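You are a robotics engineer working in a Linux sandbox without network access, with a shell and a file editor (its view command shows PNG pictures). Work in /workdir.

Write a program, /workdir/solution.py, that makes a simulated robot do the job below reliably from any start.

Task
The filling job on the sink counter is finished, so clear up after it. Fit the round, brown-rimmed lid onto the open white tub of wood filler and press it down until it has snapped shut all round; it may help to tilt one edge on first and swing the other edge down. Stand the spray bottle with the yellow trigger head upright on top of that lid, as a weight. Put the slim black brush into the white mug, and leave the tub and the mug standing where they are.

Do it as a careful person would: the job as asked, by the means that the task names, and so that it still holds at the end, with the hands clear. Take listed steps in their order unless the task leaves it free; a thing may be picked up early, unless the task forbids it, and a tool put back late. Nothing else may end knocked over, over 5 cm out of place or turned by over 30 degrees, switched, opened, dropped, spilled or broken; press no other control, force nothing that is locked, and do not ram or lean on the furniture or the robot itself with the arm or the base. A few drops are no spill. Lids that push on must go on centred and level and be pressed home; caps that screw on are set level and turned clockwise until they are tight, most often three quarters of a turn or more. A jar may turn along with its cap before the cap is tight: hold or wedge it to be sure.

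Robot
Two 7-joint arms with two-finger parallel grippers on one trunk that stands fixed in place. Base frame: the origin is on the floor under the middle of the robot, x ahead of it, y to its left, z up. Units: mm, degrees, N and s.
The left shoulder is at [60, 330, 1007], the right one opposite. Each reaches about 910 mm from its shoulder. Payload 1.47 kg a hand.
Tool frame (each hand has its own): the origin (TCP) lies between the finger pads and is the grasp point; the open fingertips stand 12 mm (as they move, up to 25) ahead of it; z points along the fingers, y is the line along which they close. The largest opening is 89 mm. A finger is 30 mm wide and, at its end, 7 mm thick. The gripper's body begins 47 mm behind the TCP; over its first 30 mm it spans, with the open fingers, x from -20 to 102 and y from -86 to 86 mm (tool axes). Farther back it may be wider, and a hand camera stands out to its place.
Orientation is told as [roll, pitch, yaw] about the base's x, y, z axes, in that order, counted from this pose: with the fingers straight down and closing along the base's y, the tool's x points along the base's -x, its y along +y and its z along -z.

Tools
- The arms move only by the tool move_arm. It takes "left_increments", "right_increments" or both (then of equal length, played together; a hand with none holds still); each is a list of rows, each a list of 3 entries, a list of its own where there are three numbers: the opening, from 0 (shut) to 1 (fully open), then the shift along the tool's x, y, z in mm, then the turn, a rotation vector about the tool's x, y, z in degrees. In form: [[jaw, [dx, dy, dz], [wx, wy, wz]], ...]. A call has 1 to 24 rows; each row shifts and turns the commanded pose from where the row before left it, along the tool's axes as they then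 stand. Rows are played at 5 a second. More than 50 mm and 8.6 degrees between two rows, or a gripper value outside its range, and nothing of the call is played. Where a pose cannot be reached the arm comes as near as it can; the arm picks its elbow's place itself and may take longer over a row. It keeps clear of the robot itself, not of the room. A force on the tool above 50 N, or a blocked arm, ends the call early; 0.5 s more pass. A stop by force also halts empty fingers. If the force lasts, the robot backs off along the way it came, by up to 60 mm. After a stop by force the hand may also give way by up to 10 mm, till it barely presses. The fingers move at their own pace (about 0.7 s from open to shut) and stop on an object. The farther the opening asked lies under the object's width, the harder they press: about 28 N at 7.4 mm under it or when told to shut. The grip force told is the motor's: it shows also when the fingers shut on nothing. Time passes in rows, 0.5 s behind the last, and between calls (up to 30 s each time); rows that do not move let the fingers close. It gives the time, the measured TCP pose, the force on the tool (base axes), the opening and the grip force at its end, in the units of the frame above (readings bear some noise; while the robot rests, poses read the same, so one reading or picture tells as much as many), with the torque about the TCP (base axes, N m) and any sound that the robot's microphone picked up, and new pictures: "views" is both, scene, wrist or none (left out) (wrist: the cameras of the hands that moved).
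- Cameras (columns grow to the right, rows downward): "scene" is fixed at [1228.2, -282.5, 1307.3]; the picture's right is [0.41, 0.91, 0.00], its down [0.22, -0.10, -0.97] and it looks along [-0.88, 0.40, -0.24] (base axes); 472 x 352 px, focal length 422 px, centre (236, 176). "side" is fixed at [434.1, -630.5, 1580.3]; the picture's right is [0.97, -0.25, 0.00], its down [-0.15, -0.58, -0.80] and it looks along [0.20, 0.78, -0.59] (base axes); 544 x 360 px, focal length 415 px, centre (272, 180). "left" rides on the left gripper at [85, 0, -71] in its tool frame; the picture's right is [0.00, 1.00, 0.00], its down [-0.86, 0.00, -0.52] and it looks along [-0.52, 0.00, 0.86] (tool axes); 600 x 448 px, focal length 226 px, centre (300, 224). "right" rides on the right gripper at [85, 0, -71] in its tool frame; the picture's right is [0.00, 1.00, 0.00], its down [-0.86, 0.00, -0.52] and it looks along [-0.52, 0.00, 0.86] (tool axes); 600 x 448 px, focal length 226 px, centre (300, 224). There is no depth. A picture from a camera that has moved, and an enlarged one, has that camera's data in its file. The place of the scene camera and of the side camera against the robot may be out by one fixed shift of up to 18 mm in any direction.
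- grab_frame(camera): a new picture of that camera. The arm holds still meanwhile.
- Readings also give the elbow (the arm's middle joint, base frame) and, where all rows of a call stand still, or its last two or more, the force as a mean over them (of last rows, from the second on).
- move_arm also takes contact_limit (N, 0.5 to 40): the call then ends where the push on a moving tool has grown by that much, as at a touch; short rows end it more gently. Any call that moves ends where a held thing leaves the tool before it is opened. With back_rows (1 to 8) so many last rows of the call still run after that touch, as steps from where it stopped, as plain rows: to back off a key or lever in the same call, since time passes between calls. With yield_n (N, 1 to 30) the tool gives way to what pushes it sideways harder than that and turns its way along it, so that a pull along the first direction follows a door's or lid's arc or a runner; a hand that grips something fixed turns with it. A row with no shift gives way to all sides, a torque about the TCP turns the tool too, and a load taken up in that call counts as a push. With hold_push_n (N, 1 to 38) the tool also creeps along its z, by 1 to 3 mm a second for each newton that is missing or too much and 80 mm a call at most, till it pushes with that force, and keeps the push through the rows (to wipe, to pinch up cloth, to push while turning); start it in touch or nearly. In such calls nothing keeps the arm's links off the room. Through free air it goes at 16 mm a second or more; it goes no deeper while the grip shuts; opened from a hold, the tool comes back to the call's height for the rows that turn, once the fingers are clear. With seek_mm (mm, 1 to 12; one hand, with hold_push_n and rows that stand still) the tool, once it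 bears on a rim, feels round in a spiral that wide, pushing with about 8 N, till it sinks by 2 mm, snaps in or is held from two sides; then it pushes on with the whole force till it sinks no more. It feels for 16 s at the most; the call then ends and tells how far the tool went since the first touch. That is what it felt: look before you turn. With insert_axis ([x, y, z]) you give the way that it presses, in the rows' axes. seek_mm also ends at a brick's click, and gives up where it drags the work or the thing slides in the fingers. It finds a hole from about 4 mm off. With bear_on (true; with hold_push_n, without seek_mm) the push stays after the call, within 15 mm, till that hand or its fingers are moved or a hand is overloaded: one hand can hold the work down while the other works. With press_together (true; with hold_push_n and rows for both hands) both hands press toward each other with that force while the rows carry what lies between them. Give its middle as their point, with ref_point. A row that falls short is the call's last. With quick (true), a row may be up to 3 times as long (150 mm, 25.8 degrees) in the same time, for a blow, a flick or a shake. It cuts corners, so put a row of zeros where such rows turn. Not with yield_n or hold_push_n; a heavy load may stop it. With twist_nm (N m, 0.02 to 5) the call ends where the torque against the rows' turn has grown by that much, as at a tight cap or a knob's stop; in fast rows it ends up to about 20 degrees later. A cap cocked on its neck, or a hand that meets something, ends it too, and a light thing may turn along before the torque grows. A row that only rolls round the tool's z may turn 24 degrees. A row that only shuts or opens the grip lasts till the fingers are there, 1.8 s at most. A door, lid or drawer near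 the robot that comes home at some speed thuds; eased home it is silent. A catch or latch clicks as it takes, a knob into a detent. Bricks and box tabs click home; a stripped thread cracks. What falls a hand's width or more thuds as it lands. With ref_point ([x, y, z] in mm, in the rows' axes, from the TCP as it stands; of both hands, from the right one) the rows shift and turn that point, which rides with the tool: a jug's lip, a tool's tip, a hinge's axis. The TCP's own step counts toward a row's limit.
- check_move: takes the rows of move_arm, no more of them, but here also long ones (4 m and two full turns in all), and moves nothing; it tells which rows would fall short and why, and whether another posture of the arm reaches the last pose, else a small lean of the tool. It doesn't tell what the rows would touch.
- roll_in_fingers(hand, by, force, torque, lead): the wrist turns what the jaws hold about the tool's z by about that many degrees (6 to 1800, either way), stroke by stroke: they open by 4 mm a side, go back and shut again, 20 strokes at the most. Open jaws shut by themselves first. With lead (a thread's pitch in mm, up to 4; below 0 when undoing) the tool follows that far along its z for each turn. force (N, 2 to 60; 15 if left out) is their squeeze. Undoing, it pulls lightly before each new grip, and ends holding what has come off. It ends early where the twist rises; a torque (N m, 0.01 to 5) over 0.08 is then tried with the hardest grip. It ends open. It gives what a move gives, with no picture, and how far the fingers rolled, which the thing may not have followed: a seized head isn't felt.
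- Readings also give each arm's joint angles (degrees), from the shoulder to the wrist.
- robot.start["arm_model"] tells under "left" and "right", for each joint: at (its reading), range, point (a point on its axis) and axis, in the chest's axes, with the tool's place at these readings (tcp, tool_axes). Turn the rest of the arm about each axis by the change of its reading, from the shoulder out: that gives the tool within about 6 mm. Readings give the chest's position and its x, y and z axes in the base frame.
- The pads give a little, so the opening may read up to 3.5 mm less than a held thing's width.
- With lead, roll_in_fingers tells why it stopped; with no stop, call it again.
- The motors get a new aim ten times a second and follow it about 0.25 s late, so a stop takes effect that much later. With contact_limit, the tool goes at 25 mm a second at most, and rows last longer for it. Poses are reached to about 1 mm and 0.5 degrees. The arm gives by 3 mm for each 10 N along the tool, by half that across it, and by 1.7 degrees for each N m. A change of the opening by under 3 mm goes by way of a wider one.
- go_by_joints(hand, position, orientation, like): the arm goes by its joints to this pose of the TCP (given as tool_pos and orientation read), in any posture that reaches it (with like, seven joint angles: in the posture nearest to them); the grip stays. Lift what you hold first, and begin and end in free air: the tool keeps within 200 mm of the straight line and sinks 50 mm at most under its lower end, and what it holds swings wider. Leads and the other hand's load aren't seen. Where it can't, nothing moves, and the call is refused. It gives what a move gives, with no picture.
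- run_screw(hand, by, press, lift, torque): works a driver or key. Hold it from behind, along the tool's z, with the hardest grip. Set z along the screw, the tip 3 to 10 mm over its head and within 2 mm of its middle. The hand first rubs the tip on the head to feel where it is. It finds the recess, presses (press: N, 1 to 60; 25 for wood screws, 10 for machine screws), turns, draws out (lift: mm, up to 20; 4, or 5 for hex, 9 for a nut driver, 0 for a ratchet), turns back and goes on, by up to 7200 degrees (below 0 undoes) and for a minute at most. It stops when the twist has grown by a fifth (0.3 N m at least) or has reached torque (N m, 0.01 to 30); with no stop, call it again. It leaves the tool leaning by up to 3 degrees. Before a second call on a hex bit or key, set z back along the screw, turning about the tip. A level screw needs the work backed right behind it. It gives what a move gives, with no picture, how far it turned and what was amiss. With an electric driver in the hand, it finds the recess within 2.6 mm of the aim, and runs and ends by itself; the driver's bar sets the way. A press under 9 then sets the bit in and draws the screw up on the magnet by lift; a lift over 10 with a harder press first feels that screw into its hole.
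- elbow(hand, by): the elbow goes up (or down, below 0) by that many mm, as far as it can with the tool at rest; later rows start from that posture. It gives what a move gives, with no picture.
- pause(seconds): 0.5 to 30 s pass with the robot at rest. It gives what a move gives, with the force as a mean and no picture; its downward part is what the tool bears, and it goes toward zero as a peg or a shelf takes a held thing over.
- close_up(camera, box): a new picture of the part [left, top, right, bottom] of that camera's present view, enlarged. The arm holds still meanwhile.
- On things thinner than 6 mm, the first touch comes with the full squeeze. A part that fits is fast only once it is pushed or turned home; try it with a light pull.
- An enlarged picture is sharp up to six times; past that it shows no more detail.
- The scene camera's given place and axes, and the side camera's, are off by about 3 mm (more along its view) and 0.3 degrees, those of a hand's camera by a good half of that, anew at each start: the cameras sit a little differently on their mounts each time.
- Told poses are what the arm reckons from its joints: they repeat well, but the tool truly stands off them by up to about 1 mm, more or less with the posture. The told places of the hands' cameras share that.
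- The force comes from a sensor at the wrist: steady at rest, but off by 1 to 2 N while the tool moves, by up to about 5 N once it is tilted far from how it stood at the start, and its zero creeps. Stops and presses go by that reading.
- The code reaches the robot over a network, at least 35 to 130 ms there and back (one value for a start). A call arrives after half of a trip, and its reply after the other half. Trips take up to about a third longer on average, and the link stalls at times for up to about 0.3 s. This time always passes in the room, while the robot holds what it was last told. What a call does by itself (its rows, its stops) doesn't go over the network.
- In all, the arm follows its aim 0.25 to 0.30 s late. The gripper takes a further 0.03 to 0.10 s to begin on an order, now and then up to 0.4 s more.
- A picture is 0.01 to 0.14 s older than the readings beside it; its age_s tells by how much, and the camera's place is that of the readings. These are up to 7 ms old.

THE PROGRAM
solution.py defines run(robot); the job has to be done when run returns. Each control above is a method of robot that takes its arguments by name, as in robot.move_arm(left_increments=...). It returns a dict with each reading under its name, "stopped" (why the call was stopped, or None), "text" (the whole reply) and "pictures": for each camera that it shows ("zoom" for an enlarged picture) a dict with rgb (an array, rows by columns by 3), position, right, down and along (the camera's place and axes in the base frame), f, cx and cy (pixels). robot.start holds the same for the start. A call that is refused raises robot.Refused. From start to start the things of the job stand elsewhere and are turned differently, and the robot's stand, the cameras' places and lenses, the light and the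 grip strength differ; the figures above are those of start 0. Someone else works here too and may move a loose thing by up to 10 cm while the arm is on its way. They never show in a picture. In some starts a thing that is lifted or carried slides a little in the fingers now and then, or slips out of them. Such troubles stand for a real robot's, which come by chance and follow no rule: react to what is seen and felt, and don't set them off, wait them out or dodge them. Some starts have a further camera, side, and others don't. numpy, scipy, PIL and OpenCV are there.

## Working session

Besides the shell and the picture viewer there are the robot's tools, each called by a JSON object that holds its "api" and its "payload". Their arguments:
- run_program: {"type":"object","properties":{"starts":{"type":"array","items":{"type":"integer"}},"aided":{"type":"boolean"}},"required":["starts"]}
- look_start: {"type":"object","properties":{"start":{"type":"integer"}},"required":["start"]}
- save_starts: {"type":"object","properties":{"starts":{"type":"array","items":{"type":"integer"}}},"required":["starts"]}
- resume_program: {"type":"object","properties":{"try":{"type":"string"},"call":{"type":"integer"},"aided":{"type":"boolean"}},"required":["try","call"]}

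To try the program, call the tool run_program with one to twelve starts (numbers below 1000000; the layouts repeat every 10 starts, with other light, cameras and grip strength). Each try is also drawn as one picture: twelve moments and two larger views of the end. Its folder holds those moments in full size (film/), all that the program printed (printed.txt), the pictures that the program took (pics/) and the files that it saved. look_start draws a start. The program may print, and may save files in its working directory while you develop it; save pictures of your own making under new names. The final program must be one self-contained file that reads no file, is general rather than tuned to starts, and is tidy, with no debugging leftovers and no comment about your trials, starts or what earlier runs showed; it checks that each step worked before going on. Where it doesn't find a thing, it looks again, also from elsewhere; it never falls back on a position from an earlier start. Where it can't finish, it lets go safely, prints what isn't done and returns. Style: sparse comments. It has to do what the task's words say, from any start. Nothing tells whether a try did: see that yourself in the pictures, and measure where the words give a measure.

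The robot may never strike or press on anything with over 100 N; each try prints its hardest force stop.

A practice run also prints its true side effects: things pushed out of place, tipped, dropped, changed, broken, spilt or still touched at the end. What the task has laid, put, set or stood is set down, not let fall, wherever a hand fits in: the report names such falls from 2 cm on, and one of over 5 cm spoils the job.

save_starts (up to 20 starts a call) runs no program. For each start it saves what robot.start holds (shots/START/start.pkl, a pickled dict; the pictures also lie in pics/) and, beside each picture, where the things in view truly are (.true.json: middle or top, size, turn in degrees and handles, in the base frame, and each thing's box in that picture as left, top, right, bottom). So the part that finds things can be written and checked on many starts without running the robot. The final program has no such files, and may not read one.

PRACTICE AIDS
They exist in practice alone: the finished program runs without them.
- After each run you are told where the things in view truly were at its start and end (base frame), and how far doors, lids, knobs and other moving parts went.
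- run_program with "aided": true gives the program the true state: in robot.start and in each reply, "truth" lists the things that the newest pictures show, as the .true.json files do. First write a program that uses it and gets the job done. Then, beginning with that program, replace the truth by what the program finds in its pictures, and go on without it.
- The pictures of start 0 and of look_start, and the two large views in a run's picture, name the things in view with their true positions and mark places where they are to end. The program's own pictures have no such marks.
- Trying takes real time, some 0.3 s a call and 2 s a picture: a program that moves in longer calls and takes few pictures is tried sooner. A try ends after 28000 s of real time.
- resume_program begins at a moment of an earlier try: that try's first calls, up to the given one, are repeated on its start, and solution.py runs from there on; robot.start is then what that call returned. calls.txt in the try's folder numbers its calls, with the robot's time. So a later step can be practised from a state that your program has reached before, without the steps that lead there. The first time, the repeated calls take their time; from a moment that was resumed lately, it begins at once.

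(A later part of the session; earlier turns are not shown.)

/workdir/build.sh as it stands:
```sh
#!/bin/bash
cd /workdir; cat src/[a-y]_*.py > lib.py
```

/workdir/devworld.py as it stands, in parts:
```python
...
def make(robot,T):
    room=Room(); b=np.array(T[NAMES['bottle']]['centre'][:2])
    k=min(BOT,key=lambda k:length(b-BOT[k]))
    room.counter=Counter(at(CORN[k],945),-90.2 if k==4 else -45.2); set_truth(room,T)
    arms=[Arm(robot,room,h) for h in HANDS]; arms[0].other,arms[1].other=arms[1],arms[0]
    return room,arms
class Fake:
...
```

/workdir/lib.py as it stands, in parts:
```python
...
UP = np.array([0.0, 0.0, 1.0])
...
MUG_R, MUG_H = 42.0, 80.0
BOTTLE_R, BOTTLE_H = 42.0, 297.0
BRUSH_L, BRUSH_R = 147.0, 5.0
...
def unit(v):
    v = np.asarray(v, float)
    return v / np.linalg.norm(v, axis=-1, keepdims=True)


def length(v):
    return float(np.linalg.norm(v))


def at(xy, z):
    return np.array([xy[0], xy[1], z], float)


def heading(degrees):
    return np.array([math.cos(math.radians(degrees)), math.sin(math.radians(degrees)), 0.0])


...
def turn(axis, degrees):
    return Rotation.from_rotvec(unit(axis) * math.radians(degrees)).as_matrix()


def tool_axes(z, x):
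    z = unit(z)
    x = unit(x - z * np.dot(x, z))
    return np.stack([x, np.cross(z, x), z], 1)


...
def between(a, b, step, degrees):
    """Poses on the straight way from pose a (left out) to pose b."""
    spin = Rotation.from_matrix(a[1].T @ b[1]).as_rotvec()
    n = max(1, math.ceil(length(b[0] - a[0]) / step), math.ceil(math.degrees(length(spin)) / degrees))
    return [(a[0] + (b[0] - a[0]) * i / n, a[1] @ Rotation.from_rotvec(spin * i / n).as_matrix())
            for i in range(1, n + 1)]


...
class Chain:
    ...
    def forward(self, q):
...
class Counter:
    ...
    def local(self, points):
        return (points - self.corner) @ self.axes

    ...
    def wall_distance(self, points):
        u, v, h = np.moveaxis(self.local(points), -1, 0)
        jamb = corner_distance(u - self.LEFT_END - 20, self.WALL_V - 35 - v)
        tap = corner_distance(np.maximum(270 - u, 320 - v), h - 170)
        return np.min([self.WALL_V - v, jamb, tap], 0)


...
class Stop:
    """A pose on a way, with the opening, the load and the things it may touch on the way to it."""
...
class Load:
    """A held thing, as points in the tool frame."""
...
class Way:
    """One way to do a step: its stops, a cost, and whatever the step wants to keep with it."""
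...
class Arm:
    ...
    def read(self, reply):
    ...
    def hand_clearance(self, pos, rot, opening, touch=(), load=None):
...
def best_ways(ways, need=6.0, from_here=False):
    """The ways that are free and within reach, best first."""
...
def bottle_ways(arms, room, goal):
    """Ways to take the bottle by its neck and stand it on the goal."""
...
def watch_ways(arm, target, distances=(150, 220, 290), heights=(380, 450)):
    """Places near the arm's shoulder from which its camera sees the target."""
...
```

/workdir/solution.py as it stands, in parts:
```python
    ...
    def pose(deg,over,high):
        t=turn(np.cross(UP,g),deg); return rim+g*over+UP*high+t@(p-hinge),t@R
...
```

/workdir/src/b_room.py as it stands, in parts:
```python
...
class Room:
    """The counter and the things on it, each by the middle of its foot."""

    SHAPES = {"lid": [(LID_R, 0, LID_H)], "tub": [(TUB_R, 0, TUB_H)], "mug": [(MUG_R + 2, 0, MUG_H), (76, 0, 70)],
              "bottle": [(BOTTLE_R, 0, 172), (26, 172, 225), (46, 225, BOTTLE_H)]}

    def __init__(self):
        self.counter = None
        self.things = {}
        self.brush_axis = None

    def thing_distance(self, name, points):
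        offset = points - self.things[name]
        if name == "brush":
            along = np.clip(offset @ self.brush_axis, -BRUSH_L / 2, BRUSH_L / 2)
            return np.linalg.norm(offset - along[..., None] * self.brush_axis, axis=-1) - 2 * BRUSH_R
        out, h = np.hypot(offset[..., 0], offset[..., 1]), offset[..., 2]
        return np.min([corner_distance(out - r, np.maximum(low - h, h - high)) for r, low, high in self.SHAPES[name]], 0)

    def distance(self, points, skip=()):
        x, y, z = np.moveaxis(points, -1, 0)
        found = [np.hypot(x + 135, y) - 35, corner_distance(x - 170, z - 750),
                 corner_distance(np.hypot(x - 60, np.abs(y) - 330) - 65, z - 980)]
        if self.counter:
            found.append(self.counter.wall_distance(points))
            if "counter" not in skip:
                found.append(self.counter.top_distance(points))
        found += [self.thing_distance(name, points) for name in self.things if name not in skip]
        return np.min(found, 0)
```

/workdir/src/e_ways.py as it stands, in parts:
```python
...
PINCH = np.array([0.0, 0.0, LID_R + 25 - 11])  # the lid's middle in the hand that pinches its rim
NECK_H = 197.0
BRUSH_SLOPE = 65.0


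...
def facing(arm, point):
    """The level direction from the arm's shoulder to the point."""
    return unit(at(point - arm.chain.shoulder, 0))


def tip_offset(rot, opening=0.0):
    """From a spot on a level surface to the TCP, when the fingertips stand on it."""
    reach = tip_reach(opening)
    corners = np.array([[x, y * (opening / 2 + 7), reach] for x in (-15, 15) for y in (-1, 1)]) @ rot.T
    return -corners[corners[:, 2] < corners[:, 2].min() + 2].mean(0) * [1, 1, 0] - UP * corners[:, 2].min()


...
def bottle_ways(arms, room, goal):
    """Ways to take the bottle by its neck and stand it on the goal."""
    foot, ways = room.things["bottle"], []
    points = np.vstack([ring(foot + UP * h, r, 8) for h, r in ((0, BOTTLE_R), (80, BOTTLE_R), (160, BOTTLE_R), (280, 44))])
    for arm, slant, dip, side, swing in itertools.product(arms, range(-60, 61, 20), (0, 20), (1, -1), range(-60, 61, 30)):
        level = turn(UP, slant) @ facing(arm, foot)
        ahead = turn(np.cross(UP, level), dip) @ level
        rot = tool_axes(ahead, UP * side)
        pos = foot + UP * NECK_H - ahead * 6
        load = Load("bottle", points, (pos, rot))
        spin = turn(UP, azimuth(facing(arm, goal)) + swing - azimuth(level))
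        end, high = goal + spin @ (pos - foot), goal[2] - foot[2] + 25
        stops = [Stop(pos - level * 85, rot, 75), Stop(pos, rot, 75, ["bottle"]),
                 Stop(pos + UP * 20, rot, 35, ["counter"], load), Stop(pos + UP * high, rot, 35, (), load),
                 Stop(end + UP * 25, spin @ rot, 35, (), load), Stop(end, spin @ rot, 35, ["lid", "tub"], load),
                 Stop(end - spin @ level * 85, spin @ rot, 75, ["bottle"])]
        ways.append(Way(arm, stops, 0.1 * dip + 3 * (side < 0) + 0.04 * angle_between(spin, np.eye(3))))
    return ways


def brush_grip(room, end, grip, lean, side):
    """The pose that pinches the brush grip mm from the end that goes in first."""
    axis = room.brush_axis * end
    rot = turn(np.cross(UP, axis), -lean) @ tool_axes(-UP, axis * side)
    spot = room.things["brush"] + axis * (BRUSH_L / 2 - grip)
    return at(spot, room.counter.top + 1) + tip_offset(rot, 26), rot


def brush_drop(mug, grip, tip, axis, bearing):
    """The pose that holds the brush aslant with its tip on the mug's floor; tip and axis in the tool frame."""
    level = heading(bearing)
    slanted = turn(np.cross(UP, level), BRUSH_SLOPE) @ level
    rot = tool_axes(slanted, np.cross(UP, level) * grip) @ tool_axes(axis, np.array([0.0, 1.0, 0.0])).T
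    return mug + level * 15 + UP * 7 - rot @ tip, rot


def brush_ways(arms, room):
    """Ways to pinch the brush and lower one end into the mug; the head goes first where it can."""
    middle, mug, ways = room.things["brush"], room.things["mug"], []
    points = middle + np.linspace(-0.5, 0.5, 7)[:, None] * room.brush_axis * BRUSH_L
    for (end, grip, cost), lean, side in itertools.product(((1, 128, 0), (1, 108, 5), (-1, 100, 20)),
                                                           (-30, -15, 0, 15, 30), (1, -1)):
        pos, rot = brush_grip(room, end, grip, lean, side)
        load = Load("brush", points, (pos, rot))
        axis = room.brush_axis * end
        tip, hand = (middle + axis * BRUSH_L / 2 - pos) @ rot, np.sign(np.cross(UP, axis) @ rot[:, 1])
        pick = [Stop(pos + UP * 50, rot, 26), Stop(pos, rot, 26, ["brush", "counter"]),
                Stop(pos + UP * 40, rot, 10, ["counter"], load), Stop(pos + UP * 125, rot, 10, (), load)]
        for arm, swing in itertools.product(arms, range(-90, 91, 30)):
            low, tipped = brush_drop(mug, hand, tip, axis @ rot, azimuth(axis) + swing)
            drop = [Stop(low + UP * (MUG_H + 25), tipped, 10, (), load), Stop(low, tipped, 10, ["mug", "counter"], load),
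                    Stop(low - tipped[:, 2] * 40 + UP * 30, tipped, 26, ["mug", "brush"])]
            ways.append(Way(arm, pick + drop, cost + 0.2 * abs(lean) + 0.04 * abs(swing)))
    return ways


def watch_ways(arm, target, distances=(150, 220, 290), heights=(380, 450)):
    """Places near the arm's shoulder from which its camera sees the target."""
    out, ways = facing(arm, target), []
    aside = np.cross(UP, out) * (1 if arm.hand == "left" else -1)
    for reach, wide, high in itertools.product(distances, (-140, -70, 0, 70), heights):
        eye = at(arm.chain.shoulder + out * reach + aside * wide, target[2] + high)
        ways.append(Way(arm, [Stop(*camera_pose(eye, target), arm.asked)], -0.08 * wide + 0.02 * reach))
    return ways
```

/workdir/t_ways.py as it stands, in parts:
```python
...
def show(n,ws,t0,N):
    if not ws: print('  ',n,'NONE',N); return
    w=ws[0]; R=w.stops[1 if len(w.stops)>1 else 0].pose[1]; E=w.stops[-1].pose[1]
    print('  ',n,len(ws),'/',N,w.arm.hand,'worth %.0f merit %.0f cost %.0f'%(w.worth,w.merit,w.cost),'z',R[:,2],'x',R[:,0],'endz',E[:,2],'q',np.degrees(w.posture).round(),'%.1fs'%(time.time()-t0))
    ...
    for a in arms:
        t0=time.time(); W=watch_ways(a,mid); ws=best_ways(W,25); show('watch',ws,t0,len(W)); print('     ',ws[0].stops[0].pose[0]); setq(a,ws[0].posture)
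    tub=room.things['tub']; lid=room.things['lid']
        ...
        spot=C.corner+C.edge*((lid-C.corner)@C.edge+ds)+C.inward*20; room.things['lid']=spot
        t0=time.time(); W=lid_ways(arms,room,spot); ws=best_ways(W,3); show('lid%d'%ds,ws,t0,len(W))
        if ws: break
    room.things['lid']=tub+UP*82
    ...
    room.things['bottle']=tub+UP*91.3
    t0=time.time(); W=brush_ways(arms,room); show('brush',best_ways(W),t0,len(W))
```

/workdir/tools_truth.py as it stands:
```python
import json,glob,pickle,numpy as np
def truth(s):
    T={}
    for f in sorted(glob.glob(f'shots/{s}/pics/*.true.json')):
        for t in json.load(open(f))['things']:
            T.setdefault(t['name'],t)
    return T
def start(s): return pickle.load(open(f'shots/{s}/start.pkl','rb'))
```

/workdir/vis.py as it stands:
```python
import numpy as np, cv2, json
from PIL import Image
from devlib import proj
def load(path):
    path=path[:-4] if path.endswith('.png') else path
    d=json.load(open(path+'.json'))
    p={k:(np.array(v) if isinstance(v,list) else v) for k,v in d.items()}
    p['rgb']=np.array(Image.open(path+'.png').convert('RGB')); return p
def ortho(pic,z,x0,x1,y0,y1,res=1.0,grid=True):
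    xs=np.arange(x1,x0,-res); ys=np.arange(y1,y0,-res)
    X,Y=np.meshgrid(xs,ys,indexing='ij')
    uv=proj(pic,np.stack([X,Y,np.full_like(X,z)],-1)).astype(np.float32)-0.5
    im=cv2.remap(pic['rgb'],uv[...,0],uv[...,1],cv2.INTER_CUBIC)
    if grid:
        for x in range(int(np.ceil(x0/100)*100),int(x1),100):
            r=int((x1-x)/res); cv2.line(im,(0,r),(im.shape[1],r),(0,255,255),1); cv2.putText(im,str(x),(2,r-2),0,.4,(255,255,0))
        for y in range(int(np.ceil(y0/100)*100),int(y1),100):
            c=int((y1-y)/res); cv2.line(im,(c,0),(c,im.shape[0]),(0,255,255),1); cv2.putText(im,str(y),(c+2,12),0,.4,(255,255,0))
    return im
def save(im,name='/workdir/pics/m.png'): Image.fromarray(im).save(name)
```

View /workdir/pics/m.png

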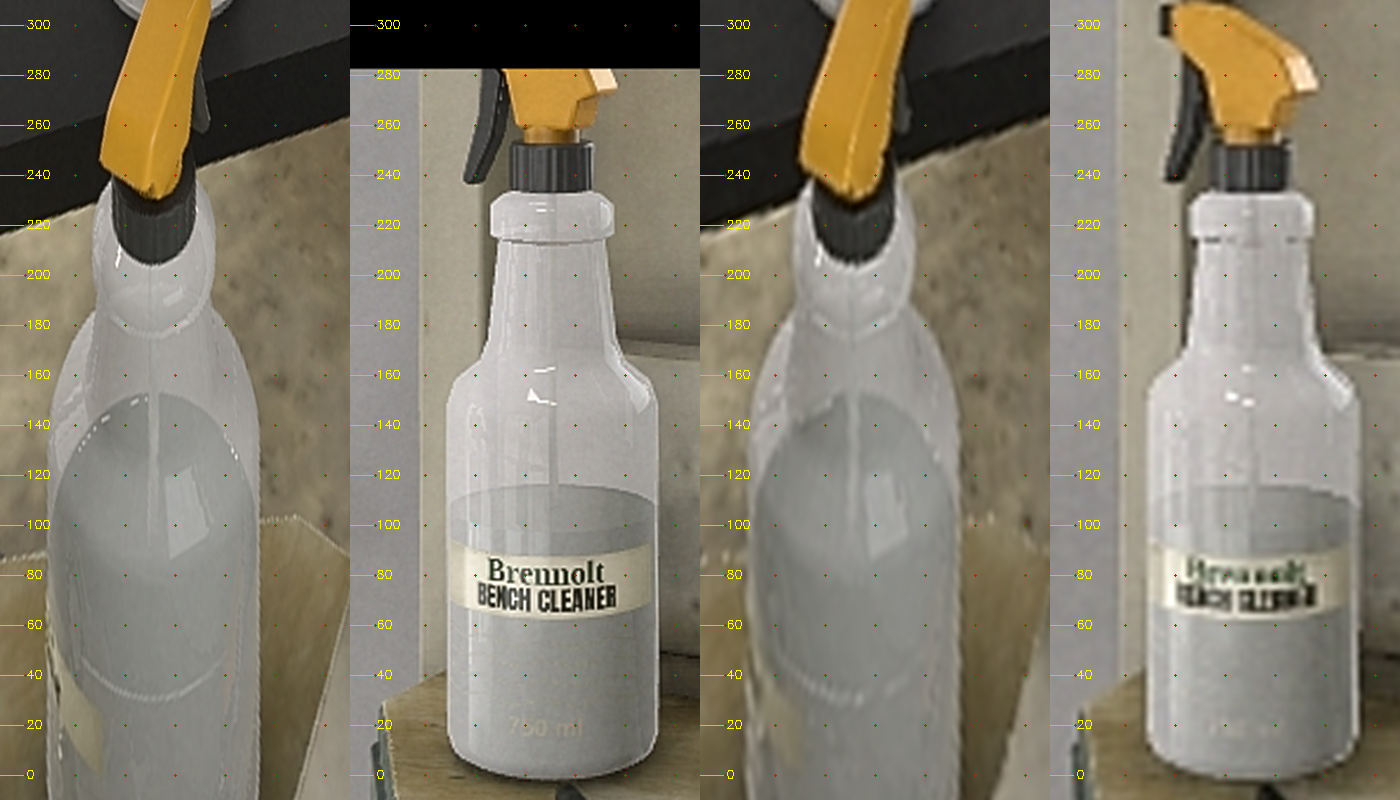

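```bash
cd /workdir && python3 - <<'EOF'
import re
s=open('src/b_room.py').read()
s=s.replace('[(BOTTLE_R, 0, 172), (26, 172, 225), (46, 225, BOTTLE_H)]','[(BOTTLE_R, 0, 150), (28, 150, 222), (42, 222, BOTTLE_H)]')
open('src/b_room.py','w').write(s)
s=open('src/e_ways.py').read()
s=s.replace('NECK_H = 197.0','NECK_H, NECK_WIDTH = 184.0, 49.0').replace('BRUSH_SLOPE = 65.0\n','')
s=s.replace('pos = foot + UP * NECK_H - ahead * 6','pos = foot + UP * NECK_H - ahead * 8')
s=s.replace('''[Stop(pos - level * 85, rot, 75), Stop(pos, rot, 75, ["bottle"]),
                 Stop(pos + UP * 20, rot, 35, ["counter"], load), Stop(pos + UP * high, rot, 35, (), load),
                 Stop(end + UP * 25, spin @ rot, 35, (), load), Stop(end, spin @ rot, 35, ["lid", "tub"], load),
                 Stop(end - spin @ level * 85, spin @ rot, 75, ["bottle"])]''','''[Stop(pos - level * 85, rot, 84), Stop(pos, rot, 84, ["bottle"]),
                 Stop(pos + UP * 20, rot, 48, ["counter"], load), Stop(pos + UP * high, rot, 48, (), load),
                 Stop(end + UP * 25, spin @ rot, 48, (), load), Stop(end, spin @ rot, 48, ["lid", "tub"], load),
                 Stop(end - spin @ level * 85, spin @ rot, 84, ["bottle"])]''')
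a=s.index('def brush_grip'); b=s.index('def watch_ways')
s=s[:a]+'''def brush_grip(room, end, grip, lean, side):
    """The pose that pinches the brush grip mm from the end that goes in first."""
    axis = room.brush_axis * end
    rot = turn(np.cross(UP, axis), -lean) @ tool_axes(-UP, axis * side)
    spot = room.things["brush"] + axis * (BRUSH_L / 2 - grip)
    return at(spot, room.counter.top + 1) + tip_offset(rot, 26), rot


def brush_load(room, end, pose):
    """The brush in the hand; its first point is the end that goes in first."""
    return Load("brush", room.things["brush"] + np.linspace(0.5, -0.5, 7)[:, None] * room.brush_axis * end * BRUSH_L, pose)


def brush_pick_ways(arms, room):
    """Ways to pinch the brush; the head is to go into the mug first where it can."""
    ways = []
    grips = ((1, 130, 0), (1, 112, 4), (-1, 102, 20))
    for arm, (end, grip, cost), lean, side in itertools.product(arms, grips, (-30, -15, 0, 15, 30), (1, -1)):
        pos, rot = brush_grip(room, end, grip, lean, side)
        load = brush_load(room, end, (pos, rot))
        stops = [Stop(pos - rot[:, 2] * 55, rot, 26), Stop(pos, rot, 26, ["brush", "counter"]),
                 Stop(pos - rot[:, 2] * 40, rot, 10, ["counter"], load), Stop(pos - rot[:, 2] * 70, rot, 10, (), load)]
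        ways.append(Way(arm, stops, cost + 0.2 * abs(lean), grip=(end, grip, lean, side), load=load))
    return ways


def brush_drop_ways(arm, mug, load):
    """Ways to lower the held brush aslant until its end is on the mug's floor."""
    tip, axis, ways = load.points[0], unit(load.points[0] - load.points[-1]), []
    for bearing, roll in itertools.product(range(0, 360, 30), (0, 90, 180, 270)):
        level = heading(bearing)
        slanted = turn(np.cross(UP, level), 66) @ level
        rot = tool_axes(slanted, turn(slanted, roll) @ -level) @ tool_axes(axis, UP).T
        if rot[2, 2] > 0.1 or rot[:, 2] @ facing(arm, mug) < -0.3:
            continue
        pos = mug + level * 15 + UP * 7 - rot @ tip
        stops = [Stop(pos + UP * (MUG_H + 25), rot, 10, (), load), Stop(pos, rot, 10, ["mug", "counter"], load),
                 Stop(pos - rot[:, 2] * 45 + UP * 15, rot, 30, ["mug", "brush"])]
        ways.append(Way(arm, stops, 4 * (roll > 0)))
    return ways


'''+s[b:]
open('src/e_ways.py','w').write(s)
s=open('t_ways.py').read()
s=s.replace("    t0=time.time(); W=brush_ways(arms,room); show('brush',best_ways(W),t0,len(W))","""    t0=time.time(); W=brush_pick_ways(arms,room); ws=best_ways(W); show('brush',ws,t0,len(W))
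    for w in ws[:4]:
        t0=time.time(); D=brush_drop_ways(w.arm,room.things['mug'],w.load); print('      ',w.grip,'%.0f'%w.worth,end=''); show('drop',best_ways(D),t0,len(D))""")
s=s.replace("show('watch',ws,t0,len(W)); print('     ',ws[0].stops[0].pose[0]); ","").replace("show('lid%d'%ds,ws,t0,len(W))","s==4 and show('lid%d'%ds,ws,t0,len(W))").replace("if ws: break","if s!=4: break")
open('t_ways.py','w').write(s)
EOF
./build.sh; python3 t_ways.py
```

```text
0
   bottle NONE 280
   brush 12 / 60 left worth 39 merit 2 cost 26 z [ 0.3  0.4 -0.9] x [0.5 0.7 0.5] endz [ 0.3  0.4 -0.9] q [-102.  -66.   89.   62.   41.   91.   68.] 0.8s
       (-1, 102, 30, 1) 39   drop 5 / 29 left worth 56 merit 38 cost 0 z [ 0.5 -0.3 -0.8] x [-0.7  0.4 -0.6] endz [ 0.5 -0.3 -0.8] q [ 26.  47. -13.  32.  17.  67. 169.] 0.3s
       (-1, 102, 30, 1) 38   drop 2 / 30 right worth 56 merit 19 cost 4 z [ 0.9 -0.2 -0.5] x [-0.5 -0.4 -0.8] endz [ 0.9 -0.2 -0.5] q [  46.   39.  -13.   58.  -52.   50. -133.] 0.3s
       (-1, 102, 30, -1) 35   drop 8 / 29 left worth 56 merit 38 cost 0 z [ 0.5 -0.3 -0.8] x [ 0.7 -0.4  0.6] endz [ 0.5 -0.3 -0.8] q [24. 46. -4. 32.  9. 66. -9.] 0.3s
       (-1, 102, 30, -1) 33   drop 5 / 30 right worth 54 merit 19 cost 4 z [ 0.9  0.3 -0.5] x [0.3 0.6 0.8] endz [ 0.9  0.3 -0.5] q [ 71.  34. -52.  86.  33.  10. -33.] 0.3s
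1
   bottle NONE 280
   brush 40 / 60 right worth 74 merit 38 cost 0 z [ 0.  0. -1.] x [0.4 0.9 0. ] endz [ 0.  0. -1.] q [ 63.  18. -43.  89.  13.  77. -46.] 0.7s
       (1, 130, 0, 1) 74   drop 5 / 21 right worth 42 merit 5 cost 4 z [ 0.9 -0.5  0. ] x [-0.2 -0.4 -0.9] endz [ 0.9 -0.5  0. ] q [  59.   48.  -27.   55.  -74.   67. -104.] 0.2s
       (1, 130, 0, 1) 74   drop 5 / 21 left worth 38 merit 5 cost 4 z [ 0.9  0.5 -0. ] x [ 0.2 -0.4 -0.9] endz [ 0.9  0.5 -0. ] q [ 66.  30. -31.  83. -83.  66. -46.] 0.2s
       (1, 130, 0, -1) 71   drop 8 / 21 left worth 73 merit 38 cost 0 z [ 0.9 -0.  -0.4] x [ 0.4 -0.   0.9] endz [ 0.9 -0.  -0.4] q [-99. -65.  86.  78.  65.  33.   1.] 0.2s
       (1, 130, -15, 1) 71   drop NONE 7
2
   bottle NONE 280
   brush 44 / 60 left worth 56 merit 19 cost 0 z [ 0.  0. -1.] x [0.1 1.  0. ] endz [ 0.  0. -1.] q [-104.  -60.   87.   66.   63.  104.   93.] 0.8s
       (1, 130, 0, 1) 56   drop 3 / 21 left worth 38 merit 5 cost 4 z [ 1.  0. -0.] x [-0.  -0.4 -0.9] endz [ 1.  0. -0.] q [  63.   13.  -36.  102. -121.   32.  -22.] 0.2s
       (1, 130, 0, 1) 55   drop 3 / 21 right worth 42 merit 5 cost 4 z [ 0.9 -0.5  0. ] x [-0.2 -0.4 -0.9] endz [ 0.9 -0.5  0. ] q [  61.   48.  -29.   56.  -72.   67. -104.] 0.2s
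       (-1, 102, 0, -1) 55   drop 2 / 21 left worth 67 merit 31 cost 0 z [ 0.9 -0.  -0.4] x [ 0.4 -0.   0.9] endz [ 0.9 -0.  -0.4] q [-93. -68.  85.  86.  71.  30.  -3.] 0.2s
       (1, 130, 0, -1) 53   drop 5 / 21 left worth 73 merit 38 cost 0 z [ 0.9 -0.  -0.4] x [ 0.4 -0.   0.9] endz [ 0.9 -0.  -0.4] q [  8.  24.  30.  80. -76.  38.  76.] 0.2s
3
   bottle 37 / 280 right worth 53 merit 18 cost 0 z [0.1 1.  0. ] x [0. 0. 1.] endz [0.2 1.  0. ] q [   6.   14.   19.  107.  103.   63. -125.] 5.0s
   brush 42 / 60 left worth 75 merit 38 cost 0 z [ 0.  0. -1.] x [0. 1. 0.] endz [ 0.  0. -1.] q [  6.  14.  23.  90.  -6.  76. 118.] 0.9s
       (1, 130, 0, -1) 75   drop 5 / 21 left worth 73 merit 38 cost 0 z [ 0.9 -0.  -0.4] x [0.4 0.  0.9] endz [ 0.9 -0.  -0.4] q [-105.  -65.   90.   67.   57.   34.   11.] 0.3s
       (1, 130, 0, 1) 72   drop 3 / 21 left worth 38 merit 5 cost 4 z [ 1.  0. -0.] x [-0.  -0.4 -0.9] endz [ 1.  0. -0.] q [  33.   18.    0.   92. -119.   38.  -31.] 0.3s
       (1, 130, 15, -1) 71   drop 7 / 21 left worth 73 merit 38 cost 0 z [ 0.7 -0.4 -0.6] x [ 0.5 -0.3  0.8] endz [ 0.7 -0.4 -0.6] q [  5.  36.  37.  63. -30.  37.  13.] 0.3s
       (1, 130, -15, -1) 71   drop 2 / 7 left worth 73 merit 38 cost 0 z [ 1.  -0.  -0.2] x [0.2 0.  1. ] endz [ 1.  -0.  -0.2] q [-103.  -56.  103.   80.   13.    5.   41.] 0.1s
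4
   lid0 2 / 108 right worth 17 merit 1 cost 5 z [-0. -1.  0.] x [ 1. -0.  0.] endz [-0.  -1.  -0.2] q [ 80.  -3. -22. 158. -34. 112.  77.] 2.6s
   lid80 14 / 108 right worth 45 merit 20 cost 3 z [ 0.3 -1.   0. ] x [ 1.   0.3 -0. ] endz [ 0.3 -0.9 -0.2] q [ 47.  -3.  23. 158. -39. 109.  74.] 2.8s
   lid160 20 / 108 right worth 57 merit 25 cost 4 z [ 0.4 -0.9  0. ] x [ 0.9  0.4 -0. ] endz [ 0.  -1.  -0.2] q [ 98.   1. -28. 154. -49. 107.  71.] 2.8s
   bottle 46 / 280 right worth 54 merit 18 cost 0 z [ 0.8 -0.6  0. ] x [0. 0. 1.] endz [ 0.8 -0.6  0. ] q [-11. -19.  41. 138. -93.  65. 127.] 6.8s
   brush 20 / 60 right worth 66 merit 34 cost 4 z [ 0.  0. -1.] x [-0.2  1.   0. ] endz [ 0.  0. -1.] q [ -10.  -16.   -2.  124.   -0.   72. -113.] 0.7s
       (1, 112, 0, 1) 66   drop NONE 21
       (1, 130, -15, 1) 66   drop NONE 7
       (1, 130, -30, -1) 66   drop NONE 0
       (1, 112, -15, 1) 64   drop NONE 7
5
   bottle NONE 280
   brush 36 / 60 left worth 71 merit 34 cost 3 z [ 0.3  0.  -1. ] x [1.  0.1 0.3] endz [ 0.3  0.  -1. ] q [ 16.  16.  17.  92. -15.  62.  42.] 0.8s
       (1, 130, -15, -1) 71   drop 2 / 7 left worth 72 merit 38 cost 0 z [ 0.9 -0.5 -0.2] x [ 0.1 -0.1  1. ] endz [ 0.9 -0.5 -0.2] q [ 16.  35.  13.  79.  -6. -14.  -2.] 0.1s
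       (1, 130, -15, 1) 71   drop NONE 7
       (1, 130, 0, 1) 70   drop 3 / 21 left worth 38 merit 5 cost 4 z [ 1.  0. -0.] x [-0.  -0.4 -0.9] endz [ 1.  0. -0.] q [  52.   25.  -29.   86. -115.   27.  -26.] 0.2s
       (1, 112, 0, -1) 70   drop 2 / 21 left worth 72 merit 38 cost 0 z [ 0.8 -0.5 -0.4] x [ 0.4 -0.2  0.9] endz [ 0.8 -0.5 -0.4] q [  7.  33.  24.  76. -26.   8.  13.] 0.2s
6
   bottle NONE 280
   brush 26 / 60 left worth 54 merit 18 cost 20 z [ 0.  0. -1.] x [0.5 0.9 0. ] endz [ 0.  0. -1.] q [ 15.  34.  25.  63. -14.  86. 100.] 0.7s
       (-1, 102, 0, -1) 54   drop 2 / 21 left worth 66 merit 31 cost 0 z [ 0.8 -0.5 -0.4] x [ 0.4 -0.2  0.9] endz [ 0.8 -0.5 -0.4] q [18. 32. 12. 77. -6.  5. -0.] 0.2s
       (-1, 102, 0, 1) 53   drop NONE 21
       (-1, 102, 0, -1) 52   drop 2 / 21 right worth 63 merit 31 cost 0 z [ 0.8 -0.5 -0.4] x [ 0.4 -0.2  0.9] endz [ 0.8 -0.5 -0.4] q [-120.  -58.  113.   48.   -2.   55.   62.] 0.2s
       (1, 112, -30, 1) 52   drop NONE 0
7
   bottle NONE 280
   brush NONE 60
8
   bottle 45 / 280 left worth 45 merit 10 cost 1 z [0.9 0.3 0. ] x [0. 0. 1.] endz [ 1.  -0.2  0. ] q [-35. -51.  67. 138. -71.  29. 122.] 5.6s
   brush 2 / 60 right worth 43 merit 9 cost 6 z [ 0.4  0.3 -0.9] x [-0.6 -0.6 -0.5] endz [ 0.4  0.3 -0.9] q [  71.   12.  -71.  104. -142.  -53.  -58.] 0.6s
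       (1, 130, 30, -1) 43   drop 7 / 30 right worth 72 merit 38 cost 0 z [ 0.6 -0.  -0.8] x [ 0.8 -0.   0.6] endz [ 0.6 -0.  -0.8] q [ 54.  31. -43.  60.   9.  62.  21.] 0.3s
       (1, 130, 30, 1) 40   drop 7 / 30 right worth 70 merit 38 cost 0 z [ 0.6 -0.  -0.8] x [-0.8  0.  -0.6] endz [ 0.6 -0.  -0.8] q [  27.   27.    3.   59.  -20.   63. -147.] 0.3s
9
   bottle 39 / 280 left worth 53 merit 17 cost 1 z [0.9 0.4 0. ] x [0. 0. 1.] endz [ 1.  -0.2  0. ] q [-33. -54.  63. 142. -69.  29. 120.] 5.5s
   brush 44 / 60 right worth 70 merit 34 cost 4 z [ 0.  0. -1.] x [-0.4 -0.9  0. ] endz [ 0.  0. -1.] q [-103.  -38.  112.   77.   35.   87.  128.] 0.8s
       (1, 112, 0, -1) 70   drop 2 / 21 right worth 73 merit 38 cost 0 z [ 0.9 -0.  -0.4] x [ 0.4 -0.   0.9] endz [ 0.9 -0.  -0.4] q [-97. -66.  87.  80.  66.  31.   1.] 0.2s
       (1, 112, 0, 1) 70   drop NONE 21
       (1, 112, 0, 1) 69   drop NONE 21
       (1, 112, -15, 1) 67   drop NONE 7
```

```bash
cd /workdir && cat > t_dbg.py <<'EOF'
from devworld import *
from tools_truth import *
def setq(arm,q):
    arm.posture=q; p,R=arm.chain.forward(q[None])[:2]; arm.pos,arm.rot=p[0],R[0]; arm.aim=(p[0],R[0])
def perstop(w):
    out=[]
    for before,stop in zip([None]+w.stops,w.stops):
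        part=between(before.pose,stop.pose,30,10) if before else [stop.pose]
        pos,rot=(np.array(c) for c in zip(*part))
        out.append(w.arm.hand_clearance(pos,rot,stop.opening,stop.touch,stop.load).min())
    return np.array(out)
def setup(s):
    room,arms=make(Fake(start(s)),truth(s))
    mid=np.mean(list(room.things.values()),0)
    for a in arms: setq(a,best_ways(watch_ways(a,mid),25)[0].posture)
    tub=room.things['tub']; room.things['lid']=tub+UP*82
    return room,arms,tub
def top(W,n=5):
    P=[(perstop(w),w) for w in W]; P.sort(key=lambda p:-p[0].min())
    for p,w in P[:n]: print('   ',w.arm.hand,p,w.stops[1].pose[1][:,2],w.stops[1].pose[1][:,0],getattr(w,'grip',''))
if __name__=='__main__':
  for s in (0,1,2,5,7):
    room,arms,tub=setup(s); print(s,'wall',room.counter.wall_distance(room.things['bottle']),'mug-bottle',length(room.things['mug']-room.things['bottle']),'mug-tub',length(room.things['mug']-tub))
    top(bottle_ways(arms,room,tub+UP*91.3),3)
  for s in (0,7,8):
    room,arms,tub=setup(s); print(s,'before bottle'); top(brush_pick_ways(arms,room),4); room.things['bottle']=tub+UP*91.3; print('after'); top(brush_pick_ways(arms,room),4)
EOF
python3 t_dbg.py
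```

```text
0 wall 46.28984836535892 mug-bottle 211.482859825566 mug-tub 156.77372228788855
    right [ 44.    8.3   2.3   2.3  21.   45.  113.1] [1. 0. 0.] [0. 0. 1.] 
    right [ 44.    8.3   2.3   2.3  21.   47.2 138.4] [1. 0. 0.] [0. 0. 1.] 
    right [ 44.    8.3   2.3   2.3  21.   44.4 138.4] [1. 0. 0.] [0. 0. 1.] 
1 wall 47.20181669138549 mug-bottle 211.482859825566 mug-tub 178.10109488714548
    right [ 50.9   8.7   3.2   3.2  20.1  64.8 114.2] [0.9 0.4 0. ] [0. 0. 1.] 
    right [ 50.9   8.7   3.2   3.2  20.1  66.5 138.4] [0.9 0.4 0. ] [0. 0. 1.] 
    right [ 50.9   8.7   3.2   3.2  18.8  63.9 138.4] [0.9 0.4 0. ] [0. 0. 1.] 
2 wall 46.39351542339034 mug-bottle 210.98341167020692 mug-tub 142.80406156688963
    right [ 50.9  12.2   2.4   2.4  19.1  32.7 104.7] [0.9 0.4 0. ] [0. 0. 1.] 
    right [ 50.9  12.2   2.4   2.4  19.2  33.9 138.4] [0.9 0.4 0. ] [0. 0. 1.] 
    right [ 50.9  12.2   2.4   2.4  19.2  34.6 138.4] [0.9 0.4 0. ] [0. 0. 1.] 
5 wall 47.02410173476005 mug-bottle 244.82646915723797 mug-tub 156.40012787718558
    right [ 42.3   5.7   3.    3.   20.6  43.9 104.5] [1. 0. 0.] [0. 0. 1.] 
    right [ 42.3   5.7   3.    3.   20.6  46.  138.4] [1. 0. 0.] [0. 0. 1.] 
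    right [ 42.3   5.7   3.    3.   20.6  45.3 138.4] [1. 0. 0.] [0. 0. 1.] 
7 wall 43.481184578650414 mug-bottle 167.7647161950331 mug-tub 180.27756377319946
    right [ 33.2   3.7  -0.5  -0.5  18.6  69.5 110.2] [ 1. -0.  0.] [0. 0. 1.] 
    right [ 33.2   3.7  -0.5  -0.5  18.6  66.2 138.4] [ 1. -0.  0.] [0. 0. 1.] 
    right [ 33.2   3.7  -0.5  -0.5  18.6  66.3 138.4] [ 1. -0.  0.] [0. 0. 1.] 
0 before bottle
    right [22.5 18.7 22.  29.6] [ 0.3  0.4 -0.9] [0.5 0.7 0.5] (-1, 102, 30, 1)
    left [22.5 18.7 22.  29.6] [ 0.3  0.4 -0.9] [0.5 0.7 0.5] (-1, 102, 30, 1)
    right [21.1 18.1 20.7 27.9] [ 0.3  0.4 -0.9] [-0.5 -0.7 -0.5] (-1, 102, 30, -1)
    left [21.1 18.1 20.7 27.9] [ 0.3  0.4 -0.9] [-0.5 -0.7 -0.5] (-1, 102, 30, -1)
after
    right [22.5 18.7 22.  29.6] [ 0.3  0.4 -0.9] [0.5 0.7 0.5] (-1, 102, 30, 1)
    left [22.5 18.7 22.  29.6] [ 0.3  0.4 -0.9] [0.5 0.7 0.5] (-1, 102, 30, 1)
    right [21.1 18.1 20.7 27.9] [ 0.3  0.4 -0.9] [-0.5 -0.7 -0.5] (-1, 102, 30, -1)
    left [21.1 18.1 20.7 27.9] [ 0.3  0.4 -0.9] [-0.5 -0.7 -0.5] (-1, 102, 30, -1)
7 before bottle
    right [19.3 -2.5 -3.5  4. ] [ 0.  0. -1.] [0.6 0.8 0. ] (-1, 102, 0, -1)
    left [19.3 -2.5 -3.5  4. ] [ 0.  0. -1.] [0.6 0.8 0. ] (-1, 102, 0, -1)
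    right [19.3 -4.9 -3.5  4. ] [ 0.  0. -1.] [-0.6 -0.8  0. ] (-1, 102, 0, 1)
    left [19.3 -4.9 -3.5  4. ] [ 0.  0. -1.] [-0.6 -0.8  0. ] (-1, 102, 0, 1)
after
    right [ 5.2 -2.5 -3.5  4. ] [ 0.  0. -1.] [0.6 0.8 0. ] (-1, 102, 0, -1)
    left [ 5.2 -2.5 -3.5  4. ] [ 0.  0. -1.] [0.6 0.8 0. ] (-1, 102, 0, -1)
    right [ 3.7 -4.9 -3.5  3.7] [ 0.  0. -1.] [-0.6 -0.8  0. ] (-1, 102, 0, 1)
    left [ 3.7 -4.9 -3.5  3.7] [ 0.  0. -1.] [-0.6 -0.8  0. ] (-1, 102, 0, 1)
8 before bottle
    right [35.5 10.2 12.3 34.8] [ 0.4  0.3 -0.9] [-0.6 -0.6 -0.5] (1, 130, 30, -1)
    left [35.5 10.2 12.3 34.8] [ 0.4  0.3 -0.9] [-0.6 -0.6 -0.5] (1, 130, 30, -1)
    right [35.5  7.  12.3 34.8] [ 0.4  0.3 -0.9] [0.6 0.6 0.5] (1, 130, 30, 1)
    left [35.5  7.  12.3 34.8] [ 0.4  0.3 -0.9] [0.6 0.6 0.5] (1, 130, 30, 1)
after
    right [35.5 10.2 12.3 34.8] [ 0.4  0.3 -0.9] [-0.6 -0.6 -0.5] (1, 130, 30, -1)
    left [35.5 10.2 12.3 34.8] [ 0.4  0.3 -0.9] [-0.6 -0.6 -0.5] (1, 130, 30, -1)
    right [34.   7.  12.3 34.8] [ 0.4  0.3 -0.9] [0.6 0.6 0.5] (1, 130, 30, 1)
    left [34.   7.  12.3 34.8] [ 0.4  0.3 -0.9] [0.6 0.6 0.5] (1, 130, 30, 1)
```

```bash
cd /workdir && python3 - <<'EOF'
from devworld import *
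from tools_truth import *
np.set_printoptions(precision=0,suppress=True)
for s in range(10):
    T=truth(s); room,arms=make(Fake(start(s)),T); C=room.counter
    print(s,{k:tuple(C.local(v)[:2].round().astype(int).tolist()) for k,v in room.things.items()},'brush yaw',round(T['black detail brush']['yaw']-C.degrees),'mug',round(T['enamel mug']['yaw']-C.degrees))
EOF
cat > t_top.py <<'EOF'
from vis import *
from tools_truth import *
ims=[]
for s in range(10):
    S=start(s); T=truth(s); c=T['black detail brush']['centre']; yaw=T['black detail brush']['yaw']
    best=None
    for cam in ('side',):
        p=S['pictures'][cam]; p={k:(np.array(v) if isinstance(v,list) else v) for k,v in p.items()}
        im=ortho(p,950,c[0]-150,c[0]+150,c[1]-150,c[1]+150,1.0,False).copy()
        cv2.arrowedLine(im,(150,150),(int(150-40*np.sin(np.radians(yaw))),int(150-40*np.cos(np.radians(yaw)))),(255,0,0),1)
    ims.append(im)
save(np.vstack([np.hstack(ims[:5]),np.hstack(ims[5:])]))
EOF
python3 t_top.py
```

```text
0 {'lid': (28, 178), 'tub': (27, 325), 'mug': (-9, 478), 'bottle': (-213, 532), 'brush': (-126, 411)} brush yaw -78 mug 0
1 {'lid': (-32, 177), 'tub': (29, 327), 'mug': (-67, 477), 'bottle': (-272, 531), 'brush': (-157, 352)} brush yaw 110 mug 0
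2 {'lid': (-3, 177), 'tub': (19, 347), 'mug': (-39, 477), 'bottle': (-243, 532), 'brush': (-173, 400)} brush yaw 132 mug 0
3 {'lid': (-15, 141), 'tub': (28, 288), 'mug': (13, 466), 'bottle': (-255, 496), 'brush': (-172, 381)} brush yaw -47 mug 132
4 {'lid': (23, 166), 'tub': (33, 326), 'mug': (-13, 466), 'bottle': (-217, 520), 'brush': (-162, 343)} brush yaw 191 mug 0
5 {'lid': (18, 178), 'tub': (28, 337), 'mug': (21, 494), 'bottle': (-221, 531), 'brush': (-186, 389)} brush yaw -130 mug 134
6 {'lid': (26, 175), 'tub': (24, 330), 'mug': (31, 488), 'bottle': (-211, 530), 'brush': (-114, 369)} brush yaw 107 mug 145
7 {'lid': (21, 180), 'tub': (20, 324), 'mug': (-58, 486), 'bottle': (-219, 535), 'brush': (-78, 343)} brush yaw 96 mug 3
8 {'lid': (18, 173), 'tub': (28, 333), 'mug': (-18, 473), 'bottle': (-221, 527), 'brush': (-65, 334)} brush yaw 88 mug 0
9 {'lid': (-15, 149), 'tub': (7, 309), 'mug': (-25, 486), 'bottle': (-256, 504), 'brush': (-147, 384)} brush yaw 110 mug 163
```

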